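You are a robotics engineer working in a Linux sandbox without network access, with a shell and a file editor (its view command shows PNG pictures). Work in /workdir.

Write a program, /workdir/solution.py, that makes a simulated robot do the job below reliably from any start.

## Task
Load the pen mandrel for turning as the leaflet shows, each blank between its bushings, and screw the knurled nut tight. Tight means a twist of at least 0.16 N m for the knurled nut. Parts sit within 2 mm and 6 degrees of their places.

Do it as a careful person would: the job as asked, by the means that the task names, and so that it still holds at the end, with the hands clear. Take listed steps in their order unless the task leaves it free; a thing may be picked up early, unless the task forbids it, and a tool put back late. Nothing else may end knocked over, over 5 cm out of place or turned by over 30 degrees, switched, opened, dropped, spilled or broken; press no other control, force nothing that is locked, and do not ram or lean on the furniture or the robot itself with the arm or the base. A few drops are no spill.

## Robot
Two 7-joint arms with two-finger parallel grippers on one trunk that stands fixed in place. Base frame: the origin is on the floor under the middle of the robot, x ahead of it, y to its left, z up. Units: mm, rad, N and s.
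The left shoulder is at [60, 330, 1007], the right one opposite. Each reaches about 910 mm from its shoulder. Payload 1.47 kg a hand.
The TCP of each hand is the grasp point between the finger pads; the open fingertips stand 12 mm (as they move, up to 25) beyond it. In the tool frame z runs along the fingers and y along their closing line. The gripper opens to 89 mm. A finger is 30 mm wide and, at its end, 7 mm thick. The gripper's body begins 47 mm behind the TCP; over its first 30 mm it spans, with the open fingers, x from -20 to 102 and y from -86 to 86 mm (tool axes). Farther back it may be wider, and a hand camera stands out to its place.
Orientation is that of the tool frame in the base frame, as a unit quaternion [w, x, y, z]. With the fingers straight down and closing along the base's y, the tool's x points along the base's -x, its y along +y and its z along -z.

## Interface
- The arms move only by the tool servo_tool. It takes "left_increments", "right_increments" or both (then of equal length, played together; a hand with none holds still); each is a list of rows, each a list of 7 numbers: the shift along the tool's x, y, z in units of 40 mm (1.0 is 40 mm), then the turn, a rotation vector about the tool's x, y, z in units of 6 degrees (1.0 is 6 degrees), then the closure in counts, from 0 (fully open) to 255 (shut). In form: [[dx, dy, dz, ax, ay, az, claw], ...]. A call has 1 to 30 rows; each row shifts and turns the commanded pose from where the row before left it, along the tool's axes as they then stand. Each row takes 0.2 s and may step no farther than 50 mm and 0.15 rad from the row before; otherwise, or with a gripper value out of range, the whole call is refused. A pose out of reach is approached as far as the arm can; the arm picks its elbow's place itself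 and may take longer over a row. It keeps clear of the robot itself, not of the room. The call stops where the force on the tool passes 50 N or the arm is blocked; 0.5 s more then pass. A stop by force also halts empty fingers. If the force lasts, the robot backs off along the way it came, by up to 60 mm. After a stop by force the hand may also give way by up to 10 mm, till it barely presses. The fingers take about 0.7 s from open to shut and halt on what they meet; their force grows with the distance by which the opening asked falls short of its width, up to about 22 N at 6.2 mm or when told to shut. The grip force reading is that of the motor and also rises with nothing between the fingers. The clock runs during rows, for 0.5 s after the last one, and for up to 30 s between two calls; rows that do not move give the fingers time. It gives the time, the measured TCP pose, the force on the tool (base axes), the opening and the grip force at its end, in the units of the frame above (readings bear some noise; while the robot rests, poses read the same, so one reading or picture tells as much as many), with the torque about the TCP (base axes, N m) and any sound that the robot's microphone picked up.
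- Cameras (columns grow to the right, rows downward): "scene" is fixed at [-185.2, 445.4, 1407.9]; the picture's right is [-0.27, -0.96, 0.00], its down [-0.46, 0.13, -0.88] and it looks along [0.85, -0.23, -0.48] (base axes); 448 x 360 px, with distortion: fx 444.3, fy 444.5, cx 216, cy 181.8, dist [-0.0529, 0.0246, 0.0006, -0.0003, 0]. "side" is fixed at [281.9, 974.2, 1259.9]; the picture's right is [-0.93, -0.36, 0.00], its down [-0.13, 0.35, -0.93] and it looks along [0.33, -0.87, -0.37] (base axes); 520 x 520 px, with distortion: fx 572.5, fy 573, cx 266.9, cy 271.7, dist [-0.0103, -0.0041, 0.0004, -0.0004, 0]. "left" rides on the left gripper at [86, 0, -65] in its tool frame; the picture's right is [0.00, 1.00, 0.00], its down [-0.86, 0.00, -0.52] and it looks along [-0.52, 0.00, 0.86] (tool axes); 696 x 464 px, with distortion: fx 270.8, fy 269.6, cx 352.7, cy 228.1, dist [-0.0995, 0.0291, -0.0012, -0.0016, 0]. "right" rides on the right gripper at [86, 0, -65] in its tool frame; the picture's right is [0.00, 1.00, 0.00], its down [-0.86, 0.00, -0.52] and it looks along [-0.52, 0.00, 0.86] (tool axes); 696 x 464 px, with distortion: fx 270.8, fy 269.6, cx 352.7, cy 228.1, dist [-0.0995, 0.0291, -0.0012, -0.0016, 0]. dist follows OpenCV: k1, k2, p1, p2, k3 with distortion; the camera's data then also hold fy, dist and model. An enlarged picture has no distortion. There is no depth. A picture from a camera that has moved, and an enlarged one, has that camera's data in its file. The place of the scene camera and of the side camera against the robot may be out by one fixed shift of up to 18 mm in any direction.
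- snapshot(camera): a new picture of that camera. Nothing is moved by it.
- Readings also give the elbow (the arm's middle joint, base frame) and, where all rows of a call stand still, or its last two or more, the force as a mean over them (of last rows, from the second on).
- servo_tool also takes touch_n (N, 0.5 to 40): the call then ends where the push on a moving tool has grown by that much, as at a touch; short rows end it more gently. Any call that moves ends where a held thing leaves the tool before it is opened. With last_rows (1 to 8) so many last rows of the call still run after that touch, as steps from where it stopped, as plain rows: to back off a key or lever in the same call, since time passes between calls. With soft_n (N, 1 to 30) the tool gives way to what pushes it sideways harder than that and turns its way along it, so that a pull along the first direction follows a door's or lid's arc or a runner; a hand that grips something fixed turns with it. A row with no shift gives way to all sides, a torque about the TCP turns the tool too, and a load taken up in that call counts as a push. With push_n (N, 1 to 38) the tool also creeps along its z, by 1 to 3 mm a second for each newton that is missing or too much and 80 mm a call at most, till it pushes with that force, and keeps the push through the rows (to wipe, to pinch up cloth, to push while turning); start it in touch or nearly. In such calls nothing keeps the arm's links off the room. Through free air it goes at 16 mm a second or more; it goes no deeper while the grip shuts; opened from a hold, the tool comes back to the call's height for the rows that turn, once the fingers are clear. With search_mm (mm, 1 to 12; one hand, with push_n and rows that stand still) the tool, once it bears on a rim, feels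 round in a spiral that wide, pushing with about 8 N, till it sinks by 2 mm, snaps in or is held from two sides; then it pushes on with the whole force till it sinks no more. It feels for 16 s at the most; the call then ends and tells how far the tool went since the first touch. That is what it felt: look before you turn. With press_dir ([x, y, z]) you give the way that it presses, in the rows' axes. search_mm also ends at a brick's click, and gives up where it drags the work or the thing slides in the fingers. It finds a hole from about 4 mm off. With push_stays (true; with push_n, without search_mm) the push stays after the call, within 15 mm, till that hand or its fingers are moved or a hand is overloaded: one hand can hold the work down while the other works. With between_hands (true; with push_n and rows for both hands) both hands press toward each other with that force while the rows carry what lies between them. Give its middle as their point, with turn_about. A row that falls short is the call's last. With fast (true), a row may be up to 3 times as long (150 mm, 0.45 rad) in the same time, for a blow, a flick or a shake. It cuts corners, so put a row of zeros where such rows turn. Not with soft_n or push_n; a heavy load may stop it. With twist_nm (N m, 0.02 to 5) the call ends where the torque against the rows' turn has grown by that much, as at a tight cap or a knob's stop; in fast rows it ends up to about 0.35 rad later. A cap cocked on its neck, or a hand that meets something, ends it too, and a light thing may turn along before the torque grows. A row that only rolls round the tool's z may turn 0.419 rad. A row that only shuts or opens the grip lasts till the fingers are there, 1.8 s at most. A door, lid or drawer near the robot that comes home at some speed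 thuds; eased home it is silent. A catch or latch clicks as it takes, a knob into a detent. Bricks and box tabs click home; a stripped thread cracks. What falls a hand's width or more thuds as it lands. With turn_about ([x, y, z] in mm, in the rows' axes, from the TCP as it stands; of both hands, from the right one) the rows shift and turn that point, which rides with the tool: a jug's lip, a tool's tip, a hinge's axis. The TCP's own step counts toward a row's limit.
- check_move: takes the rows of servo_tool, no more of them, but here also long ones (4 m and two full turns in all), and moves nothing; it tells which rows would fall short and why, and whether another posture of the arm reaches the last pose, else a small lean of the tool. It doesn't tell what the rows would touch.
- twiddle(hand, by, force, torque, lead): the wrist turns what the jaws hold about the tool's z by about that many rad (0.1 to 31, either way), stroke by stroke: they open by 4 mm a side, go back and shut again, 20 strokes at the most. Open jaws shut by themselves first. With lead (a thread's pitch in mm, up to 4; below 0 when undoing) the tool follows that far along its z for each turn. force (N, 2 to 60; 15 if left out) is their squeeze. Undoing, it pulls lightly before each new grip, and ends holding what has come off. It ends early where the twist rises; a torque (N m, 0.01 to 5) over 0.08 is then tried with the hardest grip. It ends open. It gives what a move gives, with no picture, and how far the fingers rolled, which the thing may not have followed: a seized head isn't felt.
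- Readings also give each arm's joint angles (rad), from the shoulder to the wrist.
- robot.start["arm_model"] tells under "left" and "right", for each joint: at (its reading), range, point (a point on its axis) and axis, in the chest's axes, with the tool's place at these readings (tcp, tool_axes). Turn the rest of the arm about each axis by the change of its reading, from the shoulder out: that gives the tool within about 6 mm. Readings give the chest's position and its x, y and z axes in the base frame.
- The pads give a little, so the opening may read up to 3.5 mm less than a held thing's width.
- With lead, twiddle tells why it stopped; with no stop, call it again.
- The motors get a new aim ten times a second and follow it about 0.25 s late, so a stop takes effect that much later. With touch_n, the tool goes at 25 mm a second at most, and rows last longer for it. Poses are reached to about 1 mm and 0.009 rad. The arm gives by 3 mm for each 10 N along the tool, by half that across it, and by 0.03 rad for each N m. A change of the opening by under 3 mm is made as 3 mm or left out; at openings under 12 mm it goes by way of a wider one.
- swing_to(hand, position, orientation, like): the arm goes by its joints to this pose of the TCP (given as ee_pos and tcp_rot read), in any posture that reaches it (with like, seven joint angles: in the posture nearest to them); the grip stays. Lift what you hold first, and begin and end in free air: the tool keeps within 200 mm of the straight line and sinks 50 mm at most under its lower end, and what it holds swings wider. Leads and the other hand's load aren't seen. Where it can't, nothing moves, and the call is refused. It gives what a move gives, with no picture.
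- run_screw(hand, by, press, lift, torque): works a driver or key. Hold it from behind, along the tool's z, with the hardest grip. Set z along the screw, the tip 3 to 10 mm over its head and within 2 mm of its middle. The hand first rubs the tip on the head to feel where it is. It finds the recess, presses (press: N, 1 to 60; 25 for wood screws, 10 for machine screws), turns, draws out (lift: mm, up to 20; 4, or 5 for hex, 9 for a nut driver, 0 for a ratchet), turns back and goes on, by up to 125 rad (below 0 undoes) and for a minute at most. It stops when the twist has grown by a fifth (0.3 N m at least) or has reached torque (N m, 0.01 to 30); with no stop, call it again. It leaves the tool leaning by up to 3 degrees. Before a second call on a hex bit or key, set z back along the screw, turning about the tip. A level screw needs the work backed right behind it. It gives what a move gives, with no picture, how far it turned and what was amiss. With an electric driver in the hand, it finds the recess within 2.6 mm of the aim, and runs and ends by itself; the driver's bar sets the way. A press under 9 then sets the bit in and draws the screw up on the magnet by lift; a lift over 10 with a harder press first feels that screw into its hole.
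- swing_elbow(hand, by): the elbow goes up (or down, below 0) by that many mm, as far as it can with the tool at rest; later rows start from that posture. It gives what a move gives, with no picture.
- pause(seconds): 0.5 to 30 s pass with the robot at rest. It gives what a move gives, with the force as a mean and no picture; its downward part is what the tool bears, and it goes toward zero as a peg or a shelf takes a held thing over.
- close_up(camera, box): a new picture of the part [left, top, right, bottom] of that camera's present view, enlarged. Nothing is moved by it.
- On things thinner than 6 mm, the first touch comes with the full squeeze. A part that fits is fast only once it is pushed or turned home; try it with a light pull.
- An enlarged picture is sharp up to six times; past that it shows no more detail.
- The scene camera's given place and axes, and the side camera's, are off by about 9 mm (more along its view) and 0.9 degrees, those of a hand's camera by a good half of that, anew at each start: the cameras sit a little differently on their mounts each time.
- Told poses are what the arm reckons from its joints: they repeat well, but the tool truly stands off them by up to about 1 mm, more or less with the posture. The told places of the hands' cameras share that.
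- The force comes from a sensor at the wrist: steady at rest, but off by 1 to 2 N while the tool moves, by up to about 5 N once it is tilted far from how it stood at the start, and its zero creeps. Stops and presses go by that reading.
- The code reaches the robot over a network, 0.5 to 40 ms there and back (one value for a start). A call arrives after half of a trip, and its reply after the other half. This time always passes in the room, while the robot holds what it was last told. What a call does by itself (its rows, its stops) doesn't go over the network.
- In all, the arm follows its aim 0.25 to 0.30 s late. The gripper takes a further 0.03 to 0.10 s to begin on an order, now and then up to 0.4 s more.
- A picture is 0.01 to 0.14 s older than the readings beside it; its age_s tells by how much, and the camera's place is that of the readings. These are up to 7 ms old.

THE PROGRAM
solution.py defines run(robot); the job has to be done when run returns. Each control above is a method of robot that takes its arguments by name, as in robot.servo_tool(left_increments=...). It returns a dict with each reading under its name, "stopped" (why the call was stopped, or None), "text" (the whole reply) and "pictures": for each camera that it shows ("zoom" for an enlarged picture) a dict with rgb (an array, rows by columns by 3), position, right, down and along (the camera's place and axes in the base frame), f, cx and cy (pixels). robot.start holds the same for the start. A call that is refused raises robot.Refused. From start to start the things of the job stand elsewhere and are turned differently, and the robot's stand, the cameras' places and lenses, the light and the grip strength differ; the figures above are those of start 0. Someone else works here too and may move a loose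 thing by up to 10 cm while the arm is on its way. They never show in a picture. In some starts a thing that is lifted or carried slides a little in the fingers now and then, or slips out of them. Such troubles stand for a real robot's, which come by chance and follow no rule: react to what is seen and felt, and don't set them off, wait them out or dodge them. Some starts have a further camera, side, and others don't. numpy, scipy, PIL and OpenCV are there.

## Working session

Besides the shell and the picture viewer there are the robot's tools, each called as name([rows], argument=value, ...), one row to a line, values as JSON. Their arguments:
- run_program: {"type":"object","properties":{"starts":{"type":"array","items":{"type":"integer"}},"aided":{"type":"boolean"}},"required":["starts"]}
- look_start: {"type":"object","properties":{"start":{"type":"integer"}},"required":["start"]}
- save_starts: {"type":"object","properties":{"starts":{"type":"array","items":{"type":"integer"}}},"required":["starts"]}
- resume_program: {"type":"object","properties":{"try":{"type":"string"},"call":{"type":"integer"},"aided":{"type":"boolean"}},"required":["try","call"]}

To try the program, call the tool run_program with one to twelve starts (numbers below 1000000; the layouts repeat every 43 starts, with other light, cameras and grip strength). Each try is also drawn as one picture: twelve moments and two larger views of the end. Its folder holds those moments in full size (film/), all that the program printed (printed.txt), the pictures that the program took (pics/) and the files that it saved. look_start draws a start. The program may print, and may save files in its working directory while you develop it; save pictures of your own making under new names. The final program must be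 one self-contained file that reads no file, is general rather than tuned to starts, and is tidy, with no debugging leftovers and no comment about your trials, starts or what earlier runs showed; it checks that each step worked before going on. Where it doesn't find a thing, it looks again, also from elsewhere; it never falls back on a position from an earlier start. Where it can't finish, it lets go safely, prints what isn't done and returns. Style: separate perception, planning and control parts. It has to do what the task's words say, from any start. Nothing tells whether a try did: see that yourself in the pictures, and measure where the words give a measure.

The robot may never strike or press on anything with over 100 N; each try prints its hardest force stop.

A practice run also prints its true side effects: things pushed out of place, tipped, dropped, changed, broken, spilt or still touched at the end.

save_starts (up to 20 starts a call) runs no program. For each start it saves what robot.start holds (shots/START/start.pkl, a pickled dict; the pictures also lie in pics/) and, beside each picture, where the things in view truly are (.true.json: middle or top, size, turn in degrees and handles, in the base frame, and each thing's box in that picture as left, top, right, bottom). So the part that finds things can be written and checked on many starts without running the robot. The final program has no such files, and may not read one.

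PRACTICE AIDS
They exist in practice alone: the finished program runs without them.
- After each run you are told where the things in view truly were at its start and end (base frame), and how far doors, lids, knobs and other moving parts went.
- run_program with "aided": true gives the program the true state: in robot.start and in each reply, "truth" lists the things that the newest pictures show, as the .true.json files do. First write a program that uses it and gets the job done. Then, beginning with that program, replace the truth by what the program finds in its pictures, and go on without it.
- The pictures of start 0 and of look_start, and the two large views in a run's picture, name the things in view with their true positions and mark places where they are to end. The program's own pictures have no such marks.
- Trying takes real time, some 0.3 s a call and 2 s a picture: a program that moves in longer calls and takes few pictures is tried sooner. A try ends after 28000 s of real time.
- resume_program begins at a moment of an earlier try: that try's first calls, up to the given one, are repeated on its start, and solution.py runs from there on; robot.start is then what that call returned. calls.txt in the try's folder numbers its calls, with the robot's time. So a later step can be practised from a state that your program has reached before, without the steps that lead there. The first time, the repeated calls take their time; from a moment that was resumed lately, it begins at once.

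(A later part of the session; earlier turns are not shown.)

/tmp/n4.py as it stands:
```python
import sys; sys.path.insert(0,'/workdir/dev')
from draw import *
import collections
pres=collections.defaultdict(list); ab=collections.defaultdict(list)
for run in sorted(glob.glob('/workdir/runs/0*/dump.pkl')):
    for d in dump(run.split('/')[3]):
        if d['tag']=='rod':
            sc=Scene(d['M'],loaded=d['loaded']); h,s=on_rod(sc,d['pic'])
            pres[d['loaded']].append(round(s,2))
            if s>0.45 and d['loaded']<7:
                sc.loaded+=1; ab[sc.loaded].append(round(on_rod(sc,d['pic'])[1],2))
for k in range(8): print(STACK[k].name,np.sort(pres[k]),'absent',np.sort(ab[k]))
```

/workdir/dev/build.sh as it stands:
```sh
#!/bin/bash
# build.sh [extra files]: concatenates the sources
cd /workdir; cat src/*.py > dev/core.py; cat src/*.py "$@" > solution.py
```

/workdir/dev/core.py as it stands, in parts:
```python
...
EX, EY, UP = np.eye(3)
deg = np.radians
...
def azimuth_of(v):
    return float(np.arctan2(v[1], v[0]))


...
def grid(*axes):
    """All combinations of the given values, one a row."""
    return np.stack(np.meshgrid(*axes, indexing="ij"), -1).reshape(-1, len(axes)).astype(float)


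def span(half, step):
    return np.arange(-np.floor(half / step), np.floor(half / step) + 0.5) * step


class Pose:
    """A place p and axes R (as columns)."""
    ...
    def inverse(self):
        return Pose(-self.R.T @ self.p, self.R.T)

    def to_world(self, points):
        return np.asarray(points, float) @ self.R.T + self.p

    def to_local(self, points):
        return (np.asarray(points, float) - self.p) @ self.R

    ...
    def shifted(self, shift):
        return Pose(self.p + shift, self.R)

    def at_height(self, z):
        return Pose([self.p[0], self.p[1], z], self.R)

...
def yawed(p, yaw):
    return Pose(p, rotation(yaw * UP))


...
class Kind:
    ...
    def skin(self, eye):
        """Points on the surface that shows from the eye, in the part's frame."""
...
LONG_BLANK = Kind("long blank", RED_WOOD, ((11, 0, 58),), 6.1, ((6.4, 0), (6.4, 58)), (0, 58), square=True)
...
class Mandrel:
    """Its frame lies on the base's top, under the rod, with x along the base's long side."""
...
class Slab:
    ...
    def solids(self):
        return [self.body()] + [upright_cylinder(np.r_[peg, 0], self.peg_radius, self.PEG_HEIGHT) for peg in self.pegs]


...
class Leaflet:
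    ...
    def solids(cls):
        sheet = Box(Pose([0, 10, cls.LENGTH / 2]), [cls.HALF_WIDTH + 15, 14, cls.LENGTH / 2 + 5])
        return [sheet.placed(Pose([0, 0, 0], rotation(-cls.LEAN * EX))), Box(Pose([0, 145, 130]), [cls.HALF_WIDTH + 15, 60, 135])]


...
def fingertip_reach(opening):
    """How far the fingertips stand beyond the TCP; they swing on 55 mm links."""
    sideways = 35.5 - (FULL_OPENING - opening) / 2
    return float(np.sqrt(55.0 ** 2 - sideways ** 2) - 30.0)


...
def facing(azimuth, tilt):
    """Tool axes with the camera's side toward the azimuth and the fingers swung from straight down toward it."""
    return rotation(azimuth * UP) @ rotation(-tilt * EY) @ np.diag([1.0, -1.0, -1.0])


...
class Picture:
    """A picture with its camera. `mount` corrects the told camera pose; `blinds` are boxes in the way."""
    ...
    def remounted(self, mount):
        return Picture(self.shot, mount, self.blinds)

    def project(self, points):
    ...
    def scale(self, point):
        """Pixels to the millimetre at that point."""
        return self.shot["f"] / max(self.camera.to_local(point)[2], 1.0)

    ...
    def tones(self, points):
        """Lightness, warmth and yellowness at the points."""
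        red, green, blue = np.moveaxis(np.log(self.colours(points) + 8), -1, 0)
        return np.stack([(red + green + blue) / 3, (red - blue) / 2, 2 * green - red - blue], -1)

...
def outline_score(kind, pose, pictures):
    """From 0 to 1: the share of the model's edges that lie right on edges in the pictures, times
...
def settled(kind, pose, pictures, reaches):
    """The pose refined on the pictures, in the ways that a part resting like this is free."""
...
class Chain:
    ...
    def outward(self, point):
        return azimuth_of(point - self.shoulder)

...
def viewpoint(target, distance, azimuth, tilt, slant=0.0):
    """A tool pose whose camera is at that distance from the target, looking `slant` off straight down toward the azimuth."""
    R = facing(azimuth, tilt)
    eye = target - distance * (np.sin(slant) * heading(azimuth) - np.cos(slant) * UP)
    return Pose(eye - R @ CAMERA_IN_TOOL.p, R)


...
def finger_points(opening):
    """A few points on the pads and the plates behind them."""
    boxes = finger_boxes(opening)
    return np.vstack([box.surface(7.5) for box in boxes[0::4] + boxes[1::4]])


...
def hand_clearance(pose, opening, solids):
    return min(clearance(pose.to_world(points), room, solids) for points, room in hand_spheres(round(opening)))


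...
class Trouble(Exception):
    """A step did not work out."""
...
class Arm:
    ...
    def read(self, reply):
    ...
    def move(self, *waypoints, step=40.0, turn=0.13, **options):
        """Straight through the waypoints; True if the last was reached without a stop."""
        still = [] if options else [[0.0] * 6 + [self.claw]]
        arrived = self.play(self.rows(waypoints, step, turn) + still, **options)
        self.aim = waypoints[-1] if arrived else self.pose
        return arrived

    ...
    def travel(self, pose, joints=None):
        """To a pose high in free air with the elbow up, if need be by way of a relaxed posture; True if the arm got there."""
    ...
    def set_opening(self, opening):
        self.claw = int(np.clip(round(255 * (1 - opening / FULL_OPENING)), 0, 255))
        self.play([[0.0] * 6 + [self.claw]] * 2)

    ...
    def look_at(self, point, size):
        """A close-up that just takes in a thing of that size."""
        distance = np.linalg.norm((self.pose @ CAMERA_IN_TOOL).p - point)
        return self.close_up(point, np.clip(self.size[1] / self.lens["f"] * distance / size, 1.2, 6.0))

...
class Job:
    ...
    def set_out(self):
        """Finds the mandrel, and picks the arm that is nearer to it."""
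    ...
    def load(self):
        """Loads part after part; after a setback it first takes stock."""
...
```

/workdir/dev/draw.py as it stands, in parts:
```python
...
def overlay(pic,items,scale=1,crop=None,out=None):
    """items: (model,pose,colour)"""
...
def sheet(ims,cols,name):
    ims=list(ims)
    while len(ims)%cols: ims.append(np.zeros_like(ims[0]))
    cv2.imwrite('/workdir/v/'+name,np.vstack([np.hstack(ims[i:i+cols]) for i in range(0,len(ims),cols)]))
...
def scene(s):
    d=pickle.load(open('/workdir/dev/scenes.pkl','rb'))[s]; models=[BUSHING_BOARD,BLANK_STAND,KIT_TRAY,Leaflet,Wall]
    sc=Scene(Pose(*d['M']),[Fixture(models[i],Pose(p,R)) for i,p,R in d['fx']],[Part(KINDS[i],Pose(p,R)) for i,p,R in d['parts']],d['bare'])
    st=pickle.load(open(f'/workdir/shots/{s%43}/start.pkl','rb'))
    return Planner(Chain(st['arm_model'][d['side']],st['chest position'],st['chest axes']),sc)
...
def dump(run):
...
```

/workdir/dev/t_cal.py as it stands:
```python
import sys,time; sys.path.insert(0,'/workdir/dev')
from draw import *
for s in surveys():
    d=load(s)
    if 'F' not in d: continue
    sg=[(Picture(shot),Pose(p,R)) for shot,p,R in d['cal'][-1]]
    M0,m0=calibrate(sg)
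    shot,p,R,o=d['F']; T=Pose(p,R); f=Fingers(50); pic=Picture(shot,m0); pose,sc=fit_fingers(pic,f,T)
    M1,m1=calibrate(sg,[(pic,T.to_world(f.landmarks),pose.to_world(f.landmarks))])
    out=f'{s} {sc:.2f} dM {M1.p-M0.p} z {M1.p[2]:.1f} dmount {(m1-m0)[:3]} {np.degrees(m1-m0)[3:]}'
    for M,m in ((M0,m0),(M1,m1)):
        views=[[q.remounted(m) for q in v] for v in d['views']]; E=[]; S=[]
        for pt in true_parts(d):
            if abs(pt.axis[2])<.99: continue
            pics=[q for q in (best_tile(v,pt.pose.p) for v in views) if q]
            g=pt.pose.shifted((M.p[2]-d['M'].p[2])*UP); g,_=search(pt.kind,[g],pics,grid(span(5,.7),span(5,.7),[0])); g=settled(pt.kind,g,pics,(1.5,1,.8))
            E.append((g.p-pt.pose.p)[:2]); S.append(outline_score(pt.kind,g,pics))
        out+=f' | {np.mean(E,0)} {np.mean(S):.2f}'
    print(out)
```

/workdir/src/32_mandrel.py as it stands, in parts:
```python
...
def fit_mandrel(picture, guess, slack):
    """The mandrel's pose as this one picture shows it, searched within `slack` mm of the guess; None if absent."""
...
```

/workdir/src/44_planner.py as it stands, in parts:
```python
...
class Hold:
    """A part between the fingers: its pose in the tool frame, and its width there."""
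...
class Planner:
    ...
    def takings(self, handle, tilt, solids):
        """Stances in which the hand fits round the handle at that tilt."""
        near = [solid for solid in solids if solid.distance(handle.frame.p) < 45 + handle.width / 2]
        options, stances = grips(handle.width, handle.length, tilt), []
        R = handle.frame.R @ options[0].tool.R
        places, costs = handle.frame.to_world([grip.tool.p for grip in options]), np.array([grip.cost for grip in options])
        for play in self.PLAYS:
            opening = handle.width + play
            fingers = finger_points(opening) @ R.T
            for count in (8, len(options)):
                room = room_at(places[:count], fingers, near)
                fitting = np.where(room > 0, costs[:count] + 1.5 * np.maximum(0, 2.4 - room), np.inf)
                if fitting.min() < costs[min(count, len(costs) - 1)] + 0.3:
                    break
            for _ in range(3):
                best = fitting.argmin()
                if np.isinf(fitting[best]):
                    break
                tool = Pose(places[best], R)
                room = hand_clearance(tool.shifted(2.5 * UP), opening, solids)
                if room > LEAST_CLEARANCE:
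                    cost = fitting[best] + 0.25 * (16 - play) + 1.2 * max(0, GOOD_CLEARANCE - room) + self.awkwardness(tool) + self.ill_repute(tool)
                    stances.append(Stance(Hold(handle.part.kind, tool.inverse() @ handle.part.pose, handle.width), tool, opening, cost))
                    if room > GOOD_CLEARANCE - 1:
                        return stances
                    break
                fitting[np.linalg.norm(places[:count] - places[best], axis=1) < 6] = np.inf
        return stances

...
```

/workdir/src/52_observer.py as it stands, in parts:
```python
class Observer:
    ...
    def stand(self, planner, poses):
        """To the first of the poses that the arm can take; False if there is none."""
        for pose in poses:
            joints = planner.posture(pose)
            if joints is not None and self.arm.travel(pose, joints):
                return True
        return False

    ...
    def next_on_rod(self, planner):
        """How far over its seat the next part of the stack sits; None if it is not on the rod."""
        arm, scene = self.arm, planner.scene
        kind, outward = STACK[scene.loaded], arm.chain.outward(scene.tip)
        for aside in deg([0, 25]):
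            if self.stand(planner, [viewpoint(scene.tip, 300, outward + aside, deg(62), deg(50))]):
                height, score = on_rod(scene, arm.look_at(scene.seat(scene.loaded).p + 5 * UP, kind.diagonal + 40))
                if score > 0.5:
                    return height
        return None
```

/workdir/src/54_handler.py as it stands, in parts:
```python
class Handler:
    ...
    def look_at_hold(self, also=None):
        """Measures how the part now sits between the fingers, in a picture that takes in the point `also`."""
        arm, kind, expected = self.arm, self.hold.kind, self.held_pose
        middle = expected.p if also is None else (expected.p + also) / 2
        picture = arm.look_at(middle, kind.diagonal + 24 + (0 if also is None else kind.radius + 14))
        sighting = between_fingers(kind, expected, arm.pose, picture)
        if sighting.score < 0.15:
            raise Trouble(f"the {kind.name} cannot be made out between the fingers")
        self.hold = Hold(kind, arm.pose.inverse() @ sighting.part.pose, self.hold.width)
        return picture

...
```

```bash
cd /workdir && sed -i "s#glob.glob('/workdir/runs/0\*/dump.pkl')#[f for f in glob.glob('/workdir/runs/0*/dump.pkl') if f.split('/')[3]>='025']#" /tmp/n4.py && python3 /tmp/n4.py; python3 dev/t_cal.py | cut -c1-150; python3 - <<'E'
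import json,glob
z=set()
for f in glob.glob('/workdir/shots/*/pics/*scene*.true.json'):
    d=json.load(open(f))
    for t in (d if isinstance(d,list) else d.get('things',d.get('truth',[]))):
        if 'mandrel' in t['name']: z.add((t['name'],t.get('centre',t.get('top'))[2]))
print(z)
E
```

```text
spacer [0.12 0.14 0.15 0.7  0.72 0.73 0.75 0.75 0.76 0.79] absent []
steel bushing [0.22 0.68 0.71 0.72 0.73 0.73 0.74 0.74] absent [0.15 0.17 0.18 0.18 0.22 0.23 0.23]
long blank [0.17 0.66 0.69 0.69 0.71 0.72 0.76 0.79] absent [0.17 0.17 0.17 0.17 0.17 0.18 0.19]
brass bushing [0.65 0.68 0.73 0.74 0.75 0.75 0.76] absent [0.12 0.13 0.14 0.15 0.17 0.18 0.22]
short blank [0.68 0.74 0.76 0.76 0.77 0.79 0.8 ] absent [0.17 0.19 0.19 0.21 0.21 0.22 0.29]
black bushing [0.69 0.74 0.75 0.77 0.77 0.8  0.8 ] absent [0.13 0.13 0.2  0.2  0.2  0.21 0.24]
spacer [0.22 0.23 0.69 0.72 0.74 0.75 0.75 0.82 0.82] absent [0.16 0.17 0.18 0.21 0.23 0.24 0.28]
knurled nut [0.53 0.55 0.59 0.6  0.61 0.62 0.63 0.67 0.68 0.68 0.71 0.76 0.76] absent [0.13 0.14 0.19 0.22 0.22 0.26 0.27]
106 0.83 dM [0.13 0.08 0.03] z 749.0 dmount [-0.43 -0.81  0.32] [-0.1   0.06  0.03] | [-1.37 -0.01] 0.54 | [-1.22 -0.1 ] 0.56
107 0.83 dM [0.03 0.   0.06] z 746.9 dmount [ 0.06 -0.2   0.13] [-0.02 -0.01 -0.01] | [-0.14  0.24] 0.58 | [-0.11  0.25] 0.58
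113 0.83 dM [ 0.1  -0.06  0.01] z 746.3 dmount [ 0.29 -0.65  0.3 ] [-0.08 -0.04 -0.03] | [-1.55 -0.29] 0.41 | [-1.6  -0.17] 0.40
117 0.86 dM [ 0.02 -0.05  0.09] z 745.7 dmount [ 0.35 -0.16  0.16] [-0.02 -0.05 -0.02] | [-0.61 -0.02] 0.54 | [-0.61 -0.1 ] 0.53
122 0.84 dM [-0.04 -0.13 -0.49] z 744.5 dmount [ 1.78  1.19 -0.2 ] [ 0.16 -0.26 -0.04] | [1.32 0.8 ] 0.37 | [1.17 0.59] 0.35
123 0.83 dM [0.06 0.06 0.14] z 747.9 dmount [ 0.14 -0.33  0.35] [-0.04 -0.02 -0.05] | [-0.62  0.19] 0.54 | [-0.73  0.16] 0.52
124 0.84 dM [ 0.01 -0.01  0.04] z 746.9 dmount [ 0.02 -0.06  0.14] [-0.01 -0.   -0.  ] | [ 0.35 -0.1 ] 0.53 | [ 0.34 -0.13] 0.54
125 0.85 dM [0.01 0.02 0.07] z 745.9 dmount [-0.15 -0.05  0.11] [-0.    0.02  0.  ] | [-0.07  0.21] 0.47 | [-0.05  0.21] 0.47
126 0.86 dM [0.   0.01 0.03] z 748.5 dmount [-0.03  0.04  0.14] [0.01 0.   0.01] | [-0.24  0.26] 0.51 | [-0.29  0.22] 0.52
127 0.78 dM [ 0.    0.08 -0.01] z 747.9 dmount [-0.92  0.13  0.05] [0.02 0.13 0.05] | [ 0.5  -0.47] 0.45 | [ 0.62 -0.58] 0.47
128 0.77 dM [ 0.08 -0.09  0.16] z 749.7 dmount [ 1.21 -0.02  0.14] [ 0.   -0.17 -0.04] | [0.74 1.17] 0.44 | [0.68 1.33] 0.46
130 0.84 dM [ 0.03  0.06 -0.02] z 747.3 dmount [-0.21 -0.18  0.24] [-0.02  0.03  0.01] | [-0.96 -0.01] 0.49 | [-0.85 -0.02] 0.48
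set()
```

```bash
cd /workdir && python3 - <<'E'
def sub(f,a,b):
    s=open(f).read(); assert s.count(a)==1,(f,a,s.count(a)); open(f,'w').write(s.replace(a,b))
sub('src/52_observer.py','if score > 0.5:','if score > 0.41:')
sub('src/44_planner.py','fingers = finger_points(opening) @ R.T','fingers = np.vstack([finger_points(opening), finger_points(handle.width)]) @ R.T')
sub('src/54_handler.py','''        if sighting.score < 0.15:
            raise Trouble(f"the {kind.name} cannot be made out between the fingers")
        self.hold = Hold(kind, arm.pose.inverse() @ sighting.part.pose, self.hold.width)
''','''        if sighting.score > 0.15:
            self.hold = Hold(kind, arm.pose.inverse() @ sighting.part.pose, self.hold.width)
''')
E
cat > dev/e14.py <<'E'

import pickle
def run(robot):
    keep={}
    cal=calibrate
    def c2(s,a):
        keep['s']=[(p.shot,q.p,q.R) for p,q in s]; keep['a']=[(p.shot,k,v) for p,k,v in a]; return cal(s,a)
    globals()['calibrate']=c2
    job=Job(robot); job.set_out(); arm=job.observer.arm; M=job.scene.mandrel; out=[]
    way=arm.chain.outward(M.p); extra=[]
    for az,dist,tilt,slant in ((0,300,62,50),(-40,300,62,50),(40,300,62,50),(0,260,30,15)):
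        if job.observer.stand(job.planner,[viewpoint(job.scene.tip,dist,way+deg(az),deg(tilt),deg(slant))]): extra.append(arm.look_at(M.p+90*UP,260).shot)
    arm.set_opening(14)
    spot=M.to_world([0,-27,0]); R=facing(azimuth_of(M.R[:,1]),deg(30))
    spot=M.to_world([-38,0,0])
    tool=Pose(spot-R@[-15,0,fingertip_reach(14)],R)
    arm.travel(tool.at_height(1040)); arm.move(tool.shifted(12*UP))
    arm.move(tool.shifted(-8*UP),step=1.0,touch_n=3)
    print('cal z %.2f'%M.p[2],'touch %.2f'%(arm.pose.p[2]-tool.p[2]),'F',arm.force,arm.mount.round(3))
    pickle.dump(dict(keep,extra=extra,touch=arm.pose.p[2]-tool.p[2],M=(M.p,M.R)),open('cal.pkl','wb'))
    arm.move(arm.aim.at_height(1040))
E
dev/build.sh dev/e14.py
```

```text
(no output)
```

run_program(starts=[177,122,128,106,113,117])

```text
start 177: the program ran to its end; ended at 50 s after 28 calls; force stops 1, the hardest at 74 N; side effects: none; picture: runs/030_start177/film.png
truly, at the start (base frame, mm): spacer middle [740.0, 327.0, 737.0], turned 74.0 degrees; steel bushing middle [467.0, 425.0, 754.0], turned -15.0 degrees; long pen blank middle [702.0, 172.0, 774.0], turned -56.0 degrees; brass bushing middle [493.0, 427.0, 758.0], turned 12.0 degrees; short pen blank middle [736.0, 122.0, 769.0], turned -56.0 degrees; black bushing middle [563.0, 399.0, 754.0], turned -15.0 degrees; spacer middle [426.0, 405.0, 737.0], turned -48.0 degrees; knurled nut middle [577.0, 449.0, 752.0], turned -15.0 degrees
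truly, at the end (base frame, mm): spacer middle [740.0, 327.0, 737.0], turned 74.0 degrees; steel bushing middle [467.0, 425.0, 754.0], turned -15.0 degrees; long pen blank middle [702.0, 172.0, 774.0], turned -56.0 degrees; brass bushing middle [493.0, 427.0, 758.0], turned 12.0 degrees; short pen blank middle [736.0, 122.0, 769.0], turned -56.0 degrees; black bushing middle [563.0, 399.0, 754.0], turned -15.0 degrees; spacer middle [426.0, 405.0, 737.0], turned -48.0 degrees; knurled nut middle [577.0, 449.0, 752.0], turned -15.0 degrees; mandrel leaflet middle [812.0, 446.0, 863.0], turned -46.0 degrees; bushing board middle [522.0, 437.0, 743.0], turned -15.0 degrees; blank stand middle [719.0, 147.0, 743.0], turned -56.0 degrees
cal z 744.65 touch 112.23 F [ 0.2  0.  -0.5] [-5.19e+00  4.21e-01  5.12e+00  4.00e-03  5.00e-03  4.00e-03]

start 122: the program ran to its end; ended at 50 s after 28 calls; force stops 1, the hardest at 59 N; side effects: none; picture: runs/030_start122/film.png
truly, at the start (base frame, mm): spacer middle [373.0, 429.0, 737.0], turned -44.0 degrees; steel bushing middle [469.0, 429.0, 754.0], turned -58.0 degrees; long pen blank middle [691.0, 235.0, 759.0], turned -130.0 degrees; brass bushing middle [497.0, 404.0, 758.0], turned -93.0 degrees; short pen blank middle [846.0, 141.0, 769.0], turned -16.0 degrees; black bushing middle [522.0, 344.0, 754.0], turned -58.0 degrees; spacer middle [713.0, 361.0, 737.0], turned 77.0 degrees; knurled nut middle [566.0, 371.0, 752.0], turned -58.0 degrees
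truly, at the end (base frame, mm): spacer middle [373.0, 429.0, 737.0], turned -44.0 degrees; steel bushing middle [469.0, 429.0, 754.0], turned -58.0 degrees; long pen blank middle [691.0, 235.0, 759.0], turned -130.0 degrees; brass bushing middle [497.0, 404.0, 758.0], turned -93.0 degrees; short pen blank middle [846.0, 141.0, 769.0], turned -16.0 degrees; black bushing middle [522.0, 344.0, 754.0], turned -58.0 degrees; spacer middle [713.0, 361.0, 737.0], turned 77.0 degrees; knurled nut middle [566.0, 371.0, 752.0], turned -58.0 degrees; mandrel leaflet middle [838.0, 471.0, 863.0], turned -58.0 degrees; bushing board middle [517.0, 400.0, 743.0], turned -58.0 degrees; blank stand middle [817.0, 149.0, 743.0], turned -16.0 degrees
cal z 746.21 touch 114.56 F [-1.  -0.1  2. ] [-6.650e-01 -5.154e+00 -2.080e+00  1.300e-02 -1.000e-03 -0.000e+00]

start 128: the program ran to its end; ended at 49 s after 28 calls; force stops 1, the hardest at 61 N; side effects: none; picture: runs/030_start128/film.png
truly, at the start (base frame, mm): spacer middle [725.0, -165.0, 737.0], turned 65.0 degrees; steel bushing middle [579.0, -51.0, 754.0], turned -107.0 degrees; long pen blank middle [581.0, -264.0, 774.0], turned -68.0 degrees; brass bushing middle [552.0, -85.0, 758.0], turned -17.0 degrees; short pen blank middle [603.0, -320.0, 769.0], turned -68.0 degrees; black bushing middle [550.0, -146.0, 754.0], turned -107.0 degrees; spacer middle [759.0, -165.0, 737.0], turned -160.0 degrees; knurled nut middle [585.0, -152.0, 752.0], turned 68.0 degrees
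truly, at the end (base frame, mm): spacer middle [725.0, -165.0, 737.0], turned 65.0 degrees; steel bushing middle [579.0, -51.0, 754.0], turned -107.0 degrees; long pen blank middle [581.0, -264.0, 774.0], turned -68.0 degrees; brass bushing middle [552.0, -85.0, 758.0], turned -17.0 degrees; short pen blank middle [603.0, -320.0, 769.0], turned -68.0 degrees; black bushing middle [550.0, -146.0, 754.0], turned -107.0 degrees; spacer middle [759.0, -165.0, 737.0], turned -160.0 degrees; knurled nut middle [585.0, -152.0, 752.0], turned 68.0 degrees; mandrel leaflet middle [938.0, -218.0, 863.0], turned -88.0 degrees; blank stand middle [592.0, -292.0, 743.0], turned -68.0 degrees; bushing board middle [589.0, -106.0, 743.0], turned -107.0 degrees
cal z 750.42 touch 111.76 F [-4.  -0.9  2.5] [ 1.208e+00 -1.752e+00 -8.071e+00 -9.000e-03  1.000e-03  3.000e-03]

start 106: the program ran to its end; ended at 50 s after 28 calls; force stops 1, the hardest at 50 N; side effects: none; picture: runs/030_start106/film.png
truly, at the start (base frame, mm): spacer middle [549.0, -256.0, 737.0], turned -132.0 degrees; steel bushing middle [610.0, -21.0, 754.0], turned -72.0 degrees; long pen blank middle [638.0, -376.0, 759.0], turned -44.0 degrees; brass bushing middle [626.0, -69.0, 758.0], turned -72.0 degrees; short pen blank middle [606.0, -474.0, 769.0], turned -106.0 degrees; black bushing middle [642.0, -116.0, 754.0], turned -72.0 degrees; spacer middle [557.0, -191.0, 737.0], turned 164.0 degrees; knurled nut middle [706.0, -110.0, 752.0], turned 97.0 degrees; blank stand middle [614.0, -445.0, 743.0], turned -106.0 degrees
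truly, at the end (base frame, mm): spacer middle [549.0, -256.0, 737.0], turned -132.0 degrees; steel bushing middle [610.0, -21.0, 754.0], turned -72.0 degrees; long pen blank middle [638.0, -376.0, 759.0], turned -44.0 degrees; brass bushing middle [626.0, -69.0, 758.0], turned -72.0 degrees; short pen blank middle [606.0, -474.0, 769.0], turned -106.0 degrees; black bushing middle [642.0, -116.0, 754.0], turned -72.0 degrees; spacer middle [557.0, -191.0, 737.0], turned 164.0 degrees; knurled nut middle [706.0, -110.0, 752.0], turned 97.0 degrees; mandrel leaflet middle [871.0, -251.0, 863.0], turned -100.0 degrees; bushing board middle [650.0, -60.0, 743.0], turned -72.0 degrees; blank stand middle [614.0, -445.0, 743.0], turned -106.0 degrees
cal z 748.89 touch 110.89 F [-0.4  0.   0.4] [-9.790e-01 -6.959e+00 -3.952e+00  3.000e-03  8.000e-03  1.400e-02]

start 113: the program ran to its end; ended at 50 s after 28 calls; force stops 1, the hardest at 50 N; side effects: none; picture: runs/030_start113/film.png
truly, at the start (base frame, mm): spacer middle [474.0, 313.0, 737.0], turned -105.0 degrees; steel bushing middle [471.0, 478.0, 754.0], turned -54.0 degrees; long pen blank middle [717.0, 250.0, 759.0], turned 25.0 degrees; brass bushing middle [501.0, 437.0, 758.0], turned -54.0 degrees; short pen blank middle [750.0, 137.0, 769.0], turned -86.0 degrees; black bushing middle [530.0, 397.0, 754.0], turned -54.0 degrees; spacer middle [627.0, 168.0, 737.0], turned 118.0 degrees; knurled nut middle [588.0, 417.0, 752.0], turned -105.0 degrees
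truly, at the end (base frame, mm): spacer middle [474.0, 313.0, 737.0], turned -105.0 degrees; steel bushing middle [471.0, 478.0, 754.0], turned -54.0 degrees; long pen blank middle [717.0, 250.0, 759.0], turned 25.0 degrees; brass bushing middle [501.0, 437.0, 758.0], turned -54.0 degrees; short pen blank middle [750.0, 137.0, 769.0], turned -86.0 degrees; black bushing middle [530.0, 397.0, 754.0], turned -54.0 degrees; spacer middle [627.0, 168.0, 737.0], turned 118.0 degrees; knurled nut middle [588.0, 417.0, 752.0], turned -105.0 degrees; mandrel leaflet middle [872.0, 426.0, 863.0], turned -39.0 degrees; bushing board middle [522.0, 453.0, 743.0], turned -54.0 degrees; blank stand middle [763.0, 136.0, 743.0], turned -8.0 degrees
cal z 746.49 touch 112.89 F [0.1 0.4 0.2] [-2.063e+00  1.870e+00  8.817e+00 -4.000e-03  1.900e-02 -1.000e-03]

start 117: the program ran to its end; ended at 48 s after 28 calls; force stops 1, the hardest at 50 N; side effects: none; picture: runs/030_start117/film.png
truly, at the start (base frame, mm): spacer middle [474.0, 532.0, 737.0], turned -66.0 degrees; steel bushing middle [451.0, 427.0, 754.0], turned -46.0 degrees; long pen blank middle [709.0, 245.0, 759.0], turned 112.0 degrees; brass bushing middle [486.0, 391.0, 758.0], turned -46.0 degrees; short pen blank middle [725.0, 119.0, 769.0], turned -50.0 degrees; black bushing middle [508.0, 362.0, 754.0], turned 42.0 degrees; spacer middle [526.0, 559.0, 737.0], turned 80.0 degrees; knurled nut middle [558.0, 391.0, 752.0], turned -46.0 degrees
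truly, at the end (base frame, mm): spacer middle [474.0, 532.0, 737.0], turned -66.0 degrees; steel bushing middle [451.0, 427.0, 754.0], turned -46.0 degrees; long pen blank middle [709.0, 245.0, 759.0], turned 112.0 degrees; brass bushing middle [486.0, 391.0, 758.0], turned -46.0 degrees; short pen blank middle [725.0, 119.0, 769.0], turned -50.0 degrees; black bushing middle [508.0, 362.0, 754.0], turned 42.0 degrees; spacer middle [526.0, 559.0, 737.0], turned 80.0 degrees; knurled nut middle [558.0, 391.0, 752.0], turned -46.0 degrees; mandrel leaflet middle [792.0, 454.0, 863.0], turned -60.0 degrees; bushing board middle [505.0, 409.0, 743.0], turned -46.0 degrees; blank stand middle [706.0, 142.0, 743.0], turned -50.0 degrees
cal z 746.49 touch 114.28 F [-0.7  0.7  0.8] [ 2.312e+00  4.728e+00 -6.684e+00 -9.000e-03 -1.000e-03  8.000e-03]
```

```bash
cd /workdir && python3 - <<'E'
s=open('dev/e14.py').read()
a=s.index("    spot=M.to_world([0,-27,0])"); b=s.index("    arm.move(tool.shifted(-8")
s=s[:a]+'''    tool=Pose(M.to_world([0,-30,0])-(R:=facing(azimuth_of(M.R[:,1]),deg(45)))@[-15,0,fingertip_reach(14)],R)
    cl=[hand_clearance(tool.shifted(l*UP),14,job.scene.solids()) for l in (6,20,50,90,130,170,210)]
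    if min(cl)<4: print('no room',cl); return
    arm.travel(tool.at_height(1040)); arm.move(tool.shifted(12*UP),step=20)
'''+s[b:]
s=s.replace("arm.mount.round(3))","arm.mount[:3].round(1))")
open('dev/e14.py','w').write(s)
E
dev/build.sh dev/e14.py; python3 - <<'E'
import sys; sys.path.insert(0,'/workdir/dev')
from draw import *
pl=scene(122); M=pl.scene.mandrel
tool=Pose(M.to_world([0,-30,0])-(R:=facing(azimuth_of(M.R[:,1]),deg(45)))@[-15,0,fingertip_reach(14)],R)
print([hand_clearance(tool.shifted(l*UP),14,pl.scene.solids()) for l in (6,20,50,90,130,170,210)])
E
```

```text
[5.623937765187369, 5.623937765187369, 6.519154245638507, 7.234224221734859, 7.234224221734859, 7.234224221734859, 10.0]
```

run_program(starts=[177,122,128,113], aided=true)

```text
start 177: the program ran to its end; ended at 53 s after 28 calls; force stops 0; side effects: none; picture: runs/031_start177/film.png
truly, at the start (base frame, mm): spacer middle [740.0, 327.0, 737.0], turned 74.0 degrees; steel bushing middle [467.0, 425.0, 754.0], turned -15.0 degrees; long pen blank middle [702.0, 172.0, 774.0], turned -56.0 degrees; brass bushing middle [493.0, 427.0, 758.0], turned 12.0 degrees; short pen blank middle [736.0, 122.0, 769.0], turned -56.0 degrees; black bushing middle [563.0, 399.0, 754.0], turned -15.0 degrees; spacer middle [426.0, 405.0, 737.0], turned -48.0 degrees; knurled nut middle [577.0, 449.0, 752.0], turned -15.0 degrees
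truly, at the end (base frame, mm): spacer middle [740.0, 327.0, 737.0], turned 74.0 degrees; steel bushing middle [467.0, 425.0, 754.0], turned -15.0 degrees; long pen blank middle [702.0, 172.0, 774.0], turned -56.0 degrees; brass bushing middle [493.0, 427.0, 758.0], turned 12.0 degrees; short pen blank middle [736.0, 122.0, 769.0], turned -56.0 degrees; black bushing middle [563.0, 399.0, 754.0], turned -15.0 degrees; spacer middle [426.0, 405.0, 737.0], turned -48.0 degrees; knurled nut middle [577.0, 449.0, 752.0], turned -15.0 degrees; mandrel leaflet middle [812.0, 446.0, 863.0], turned -46.0 degrees; blank stand middle [719.0, 147.0, 743.0], turned -56.0 degrees; bushing board middle [522.0, 437.0, 743.0], turned -15.0 degrees
cal z 744.31 touch 3.13 F [ 0.8 -0.1 -0.4] [-5.3  0.5  5.6]

start 122: the program ran to its end; ended at 54 s after 28 calls; force stops 0; side effects: none; picture: runs/031_start122/film.png
truly, at the start (base frame, mm): spacer middle [373.0, 429.0, 737.0], turned -44.0 degrees; steel bushing middle [469.0, 429.0, 754.0], turned -58.0 degrees; long pen blank middle [691.0, 235.0, 759.0], turned -130.0 degrees; brass bushing middle [497.0, 404.0, 758.0], turned -93.0 degrees; short pen blank middle [846.0, 141.0, 769.0], turned -16.0 degrees; black bushing middle [522.0, 344.0, 754.0], turned -58.0 degrees; spacer middle [713.0, 361.0, 737.0], turned 77.0 degrees; knurled nut middle [566.0, 371.0, 752.0], turned -58.0 degrees
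truly, at the end (base frame, mm): spacer middle [373.0, 429.0, 737.0], turned -44.0 degrees; steel bushing middle [469.0, 429.0, 754.0], turned -58.0 degrees; long pen blank middle [691.0, 235.0, 759.0], turned -130.0 degrees; brass bushing middle [497.0, 404.0, 758.0], turned -93.0 degrees; short pen blank middle [846.0, 141.0, 769.0], turned -16.0 degrees; black bushing middle [522.0, 344.0, 754.0], turned -58.0 degrees; spacer middle [713.0, 361.0, 737.0], turned 77.0 degrees; knurled nut middle [566.0, 371.0, 752.0], turned -58.0 degrees; bushing board middle [517.0, 400.0, 743.0], turned -58.0 degrees; mandrel leaflet middle [838.0, 471.0, 863.0], turned -58.0 degrees; blank stand middle [817.0, 149.0, 743.0], turned -16.0 degrees
cal z 745.60 touch 3.54 F [-0.7 -0.2  1.3] [-0.7 -5.7 -0.9]

start 128: the program ran to its end; ended at 53 s after 28 calls; force stops 0; side effects: none; picture: runs/031_start128/film.png
truly, at the start (base frame, mm): spacer middle [725.0, -165.0, 737.0], turned 65.0 degrees; steel bushing middle [579.0, -51.0, 754.0], turned -107.0 degrees; long pen blank middle [581.0, -264.0, 774.0], turned -68.0 degrees; brass bushing middle [552.0, -85.0, 758.0], turned -17.0 degrees; short pen blank middle [603.0, -320.0, 769.0], turned -68.0 degrees; black bushing middle [550.0, -146.0, 754.0], turned -107.0 degrees; spacer middle [759.0, -165.0, 737.0], turned -160.0 degrees; knurled nut middle [585.0, -152.0, 752.0], turned 68.0 degrees
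truly, at the end (base frame, mm): spacer middle [725.0, -165.0, 737.0], turned 65.0 degrees; steel bushing middle [579.0, -51.0, 754.0], turned -107.0 degrees; long pen blank middle [581.0, -264.0, 774.0], turned -68.0 degrees; brass bushing middle [552.0, -85.0, 758.0], turned -17.0 degrees; short pen blank middle [603.0, -320.0, 769.0], turned -68.0 degrees; black bushing middle [550.0, -146.0, 754.0], turned -107.0 degrees; spacer middle [759.0, -165.0, 737.0], turned -160.0 degrees; knurled nut middle [585.0, -152.0, 752.0], turned 68.0 degrees; blank stand middle [592.0, -292.0, 743.0], turned -68.0 degrees; bushing board middle [589.0, -106.0, 743.0], turned -107.0 degrees; mandrel leaflet middle [938.0, -218.0, 863.0], turned -88.0 degrees
cal z 750.15 touch -0.02 F [ 0.2 -0.3  0.4] [ 1.3 -1.9 -7.9]

start 113: the program ran to its end; ended at 55 s after 30 calls; force stops 0; side effects: none; picture: runs/031_start113/film.png
truly, at the start (base frame, mm): spacer middle [474.0, 313.0, 737.0], turned -105.0 degrees; steel bushing middle [471.0, 478.0, 754.0], turned -54.0 degrees; long pen blank middle [717.0, 250.0, 759.0], turned 25.0 degrees; brass bushing middle [501.0, 437.0, 758.0], turned -54.0 degrees; short pen blank middle [750.0, 137.0, 769.0], turned -86.0 degrees; black bushing middle [530.0, 397.0, 754.0], turned -54.0 degrees; spacer middle [627.0, 168.0, 737.0], turned 118.0 degrees; knurled nut middle [588.0, 417.0, 752.0], turned -105.0 degrees
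truly, at the end (base frame, mm): spacer middle [474.0, 313.0, 737.0], turned -105.0 degrees; steel bushing middle [471.0, 478.0, 754.0], turned -54.0 degrees; long pen blank middle [717.0, 250.0, 759.0], turned 25.0 degrees; brass bushing middle [501.0, 437.0, 758.0], turned -54.0 degrees; short pen blank middle [750.0, 137.0, 769.0], turned -86.0 degrees; black bushing middle [530.0, 397.0, 754.0], turned -54.0 degrees; spacer middle [627.0, 168.0, 737.0], turned 118.0 degrees; knurled nut middle [588.0, 417.0, 752.0], turned -105.0 degrees; mandrel leaflet middle [872.0, 426.0, 863.0], turned -39.0 degrees; blank stand middle [763.0, 136.0, 743.0], turned -8.0 degrees; bushing board middle [522.0, 453.0, 743.0], turned -54.0 degrees
cal z 746.39 touch 1.65 F [0.3 0.8 0.3] [-2.   1.7  8.8]
```

```bash
cd /workdir && cat > /tmp/n5.py <<'E'
import sys; sys.path.insert(0,'/workdir/dev')
from draw import *
def cal2(sightings,anchors,fsd,w=0.3,wa=0.12,zprior=None):
    first=sightings[0][1]
    def misfit(picture,mount,e,points,seen):
        q=picture.remounted(mount); c=np.array([q.shot['cx'],q.shot['cy']])
        return (c+(q.project(points)-c)*(1+e)-picture.project(seen)).ravel()/picture.scale(seen.mean(0))
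    def res(x):
        pts=yawed(x[:3],x[3]).to_world(Mandrel.LANDMARKS)
        return np.concatenate([misfit(p,x[4:10],x[10],pts,q.to_world(Mandrel.LANDMARKS))/w for p,q in sightings]+[misfit(p,x[4:10],x[10],k,s)/wa for p,k,s in anchors]+[x[4:7]/[6,6,20],x[7:10]/0.012,[x[10]/fsd]]+([[(x[2]-zprior)/0.1]] if zprior else []))
    r=least_squares(res,np.r_[first.p,first.yaw,np.zeros(7)],loss='soft_l1',x_scale=[1,1,1,.01]+[1]*3+[.005]*4)
    return r.x,r.cost
for f in sorted(glob.glob('/workdir/runs/031_start*/cal.pkl'))+glob.glob('/workdir/runs/030_start106/cal.pkl')+glob.glob('/workdir/runs/030_start117/cal.pkl'):
    d=pickle.load(open(f,'rb')); S=[(Picture(s),Pose(p,R)) for s,p,R in d['s']]; A=[(Picture(s),k,v) for s,k,v in d['a']]; M=Pose(*d['M'])
    ex=[]
    for s in d['extra']:
        q=fit_mandrel(Picture(s),M,16)
        if q: ex.append((Picture(s),q))
    print(f.split('/')[3],'touch z %.1f'%(M.p[2]+d['touch']),'extra',len(ex))
    for name,(x,c) in (('base',cal2(S,A,1e-6)),('f',cal2(S,A,0.01)),('ex',cal2(S+ex,A,1e-6)),('ex f',cal2(S+ex,A,0.01)),('anch',cal2(S,A,1e-6,wa=0.03)),('z',cal2(S,A,1e-6,zprior=748))):
        print(f'   {name:5s}',x[:3],'mount',x[4:7],np.degrees(x[7:10]),'f %.4f'%x[10],'cost %.1f'%c)
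E
python3 /tmp/n5.py
```

```text
031_start113 touch z 748.0 extra 3
   base  [662.21 309.09 746.39] mount [-1.97  1.74  8.8 ] [-0.26  1.1  -0.12] f -0.0000 cost 29.7
   f     [662.17 309.13 746.62] mount [-1.93  1.9  10.57] [-0.25  1.1  -0.11] f -0.0054 cost 27.9
   ex    [662.18 309.13 746.98] mount [-1.84  1.96  8.75] [-0.24  1.08 -0.08] f -0.0000 cost 5141.0
   ex f  [662.08 309.22 747.03] mount [-1.72  2.17 12.52] [-0.23  1.06 -0.07] f -0.0125 cost 5127.9
   anch  [662.23 309.09 746.54] mount [-1.81  1.75  9.32] [-0.24  1.07 -0.09] f -0.0000 cost 44.7
   z     [662.25 309.11 747.73] mount [-1.96  1.78  9.08] [-0.25  1.1  -0.13] f -0.0000 cost 37.9
031_start122 touch z 749.1 extra 3
   base  [664.7  310.14 745.6 ] mount [-0.72 -5.66 -0.92] [0.67 0.03 0.14] f 0.0000 cost 73.9
   f     [664.83 310.16 744.88] mount [-0.79 -6.3  -7.93] [0.57 0.04 0.12] f 0.0214 cost 51.9
   ex    [664.69 310.03 745.51] mount [-0.88 -5.42 -1.46] [0.69 0.06 0.07] f 0.0000 cost 5206.1
   ex f  [664.78 310.03 745.73] mount [-0.9  -5.71 -5.23] [0.65 0.07 0.07] f 0.0117 cost 5199.2
   anch  [664.62 310.12 744.87] mount [-0.67 -4.75 -1.78] [0.78 0.03 0.11] f 0.0000 cost 82.8
   z     [664.6  310.11 747.48] mount [-0.71 -5.55 -0.55] [0.68 0.03 0.16] f 0.0000 cost 86.7
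031_start128 touch z 750.1 extra 3
   base  [ 688.46 -249.    750.15] mount [ 1.26 -1.89 -7.9 ] [-0.53  0.02  0.21] f -0.0000 cost 40.2
   f     [ 688.43 -249.01  750.37] mount [ 1.23 -1.76 -5.54] [-0.52  0.02  0.21] f -0.0067 cost 38.8
   ex    [ 688.47 -249.04  750.02] mount [ 0.99 -1.9  -8.23] [-0.54  0.06  0.17] f -0.0000 cost 4980.3
   ex f  [ 688.39 -249.04  749.77] mount [ 0.95 -1.5  -3.42] [-0.49  0.06  0.18] f -0.0146 cost 4971.5
   anch  [ 688.52 -249.02  750.32] mount [ 1.78 -1.74 -7.39] [-0.49 -0.05  0.16] f -0.0000 cost 55.7
   z     [ 688.46 -248.91  748.78] mount [ 1.26 -2.01 -8.24] [-0.54  0.01  0.21] f -0.0000 cost 54.4
031_start177 touch z 747.4 extra 3
   base  [663.8  310.62 744.31] mount [-5.34  0.54  5.61] [0.21 0.3  0.28] f 0.0000 cost 33.6
   f     [663.86 310.64 744.36] mount [-5.46  0.16  2.56] [0.16 0.31 0.29] f 0.0093 cost 26.4
   ex    [663.79 310.61 744.73] mount [-5.38  0.61  5.53] [0.22 0.3  0.26] f 0.0000 cost 5140.4
   ex f  [663.81 310.62 744.82] mount [-5.42  0.48  4.5 ] [0.2  0.31 0.26] f 0.0032 cost 5139.7
   anch  [663.77 310.64 744.07] mount [-5.37  0.86  5.51] [0.26 0.3  0.29] f 0.0000 cost 35.5
   z     [663.79 310.66 745.87] mount [-5.32  0.53  5.85] [0.21 0.29 0.29] f 0.0000 cost 62.3
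030_start106 touch z 859.8 extra 3
   base  [ 686.87 -249.49  748.89] mount [-0.98 -6.96 -3.95] [0.17 0.48 0.81] f -0.0000 cost 23.0
   f     [ 686.82 -249.47  749.02] mount [-0.98 -6.77 -2.09] [0.2  0.48 0.81] f -0.0056 cost 21.1
   ex    [ 686.85 -249.5   749.28] mount [-0.97 -6.92 -4.02] [0.17 0.48 0.81] f -0.0000 cost 4982.7
   ex f  [ 686.75 -249.5   749.33] mount [-0.98 -6.5  -0.26] [0.22 0.48 0.8 ] f -0.0119 cost 4970.9
   anch  [ 686.85 -249.45  748.98] mount [-1.13 -6.82 -3.42] [0.2  0.51 0.78] f -0.0000 cost 33.6
   z     [ 686.87 -249.46  748.1 ] mount [-0.99 -7.05 -4.14] [0.17 0.48 0.81] f -0.0000 cost 26.3
030_start117 touch z 860.8 extra 3
   base  [662.7  309.73 746.49] mount [ 2.31  4.73 -6.68] [-0.52 -0.07  0.47] f -0.0000 cost 27.0
   f     [662.69 309.75 746.71] mount [ 2.28  4.86 -3.73] [-0.5  -0.07  0.47] f -0.0085 cost 24.5
   ex    [662.72 309.74 746.83] mount [ 2.34  4.81 -6.78] [-0.51 -0.07  0.52] f -0.0000 cost 5138.2
   ex f  [662.66 309.76 746.73] mount [ 2.29  5.1  -1.2 ] [-0.49 -0.07  0.53] f -0.0170 cost 5122.4
   anch  [662.74 309.67 746.75] mount [ 2.35  4.73 -5.9 ] [-0.5  -0.07  0.41] f -0.0000 cost 38.4
   z     [662.72 309.71 747.54] mount [ 2.3   4.74 -6.29] [-0.51 -0.07  0.44] f -0.0000 cost 36.0
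```

```bash
cd /workdir && ls runs/029_start177/pics | sed -n 1,400p | grep -E '^(29[0-6])' | tr '\n' ' '; ls runs/029_start177/pics | wc -l; ls runs/029_start177/pics | tail -8; cat dev/mont.py 2>/dev/null || cat mont.py
```

```text
291_zoom.json 291_zoom.png 296
497_zoom.json
497_zoom.png
509_zoom.json
509_zoom.png
521_zoom.json
521_zoom.png
534_zoom.json
534_zoom.png
import sys,cv2,numpy as np
out=sys.argv[1]; cols=int(sys.argv[2]); w=int(sys.argv[3])
ims=[]
for f in sys.argv[4:]:
    im=cv2.imread(f)
    if im is None: continue
    h=int(im.shape[0]*w/im.shape[1])
    im=cv2.resize(im,(w,h),interpolation=cv2.INTER_AREA if w<im.shape[1] else cv2.INTER_CUBIC)
    cv2.putText(im,f[-28:],(3,12),cv2.FONT_HERSHEY_SIMPLEX,0.4,(0,255,255),1)
    ims.append(im)
H=max(i.shape[0] for i in ims)
ims=[np.pad(i,((0,H-i.shape[0]),(0,0),(0,0))) for i in ims]
while len(ims)%cols: ims.append(np.zeros_like(ims[0]))
cv2.imwrite(out,np.vstack([np.hstack(ims[i:i+cols]) for i in range(0,len(ims),cols)]))
```

```bash
cd /workdir && python3 - <<'E'
import glob,json,numpy as np
n=0; calls=[l.split() for l in open('runs/029_start177/calls.txt')]
cu=[int(c[0]) for c in calls if c[-1]=='close_up']
fs=sorted(glob.glob('runs/029_start177/pics/*_zoom.png'))
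print(len(cu),len(fs))
sel=[f for c,f in zip(cu,fs) if 290<=c<=296]; print(sel)
import subprocess; subprocess.run(['python3','mont.py','v/n1.png','3','420']+sel)
E
```

```text
144 144
['runs/029_start177/pics/328_zoom.png', 'runs/029_start177/pics/330_zoom.png', 'runs/029_start177/pics/332_zoom.png']
```

View /workdir/v/n1.png

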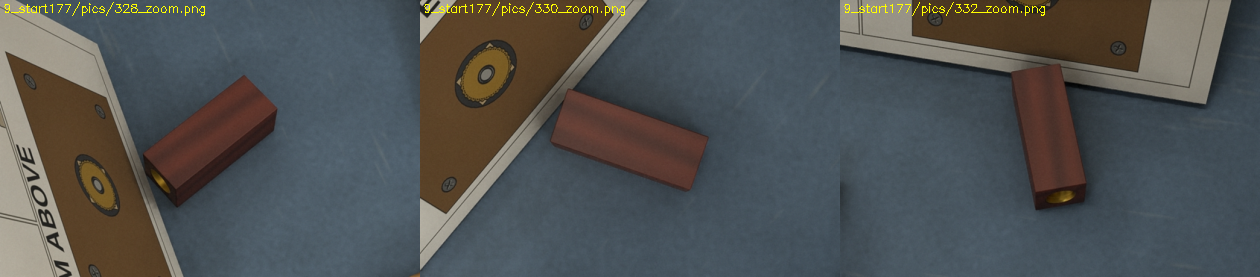

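```bash
cd /workdir && cat > /tmp/n6.py <<'E'
import sys,json; sys.path.insert(0,'/workdir/dev')
from draw import *
D=dump('029_start177'); mount=None
import pickle
mount=pickle.load(open('/workdir/runs/029_start177/dump.pkl','rb'))[0]['pic'][2]
def pic(n):
    j=json.load(open(f'/workdir/runs/029_start177/pics/{n}_zoom.json')); j['rgb']=cv2.imread(f'/workdir/runs/029_start177/pics/{n}_zoom.png')[...,::-1].copy(); return Picture(j,mount)
P=[pic(n) for n in (328,330,332)]
r=[d for d in D if d['tag']=='rest' and d['kind'] is LONG_BLANK][1]
pose=r['pose']; print(pose.p)
p2=settled(LONG_BLANK,pose,P,(1.8,1.2,.9))
print(outline_score(LONG_BLANK,p2,P),[outline_score(LONG_BLANK,p2,[q]) for q in P],[outline_score(LONG_BLANK,settled(LONG_BLANK,p2,[q],(1.8,1.2,.9)),[q]) for q in P])
for q in P:
    print(np.median(q.tones(p2.to_world(LONG_BLANK.skin(p2.to_local(q.eye)))),0)-np.median(q.tones(grid(span(10,2),span(10,2),[0])+[790,230,727]),0),q.scale(p2.p))
sheet([overlay(q,[(LONG_BLANK,p2,(0,255,0))],crop=(p2.p,45),out=400) for q in P],3,'n1.png')
E
python3 /tmp/n6.py
```

```text
[819.45 255.83 737.62]
0.30427378844040964 [0.3136500093217606, 0.30672822396957755, 0.2921355096374677] [0.7295961484059499, 0.6885683746006727, 0.6514228467896549]
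[-0.72  0.4  -0.37] 3.7640932405647223
[-0.24  0.35 -0.29] 4.139146293765768
[-0.36  0.37 -0.28] 3.768278764749716
```

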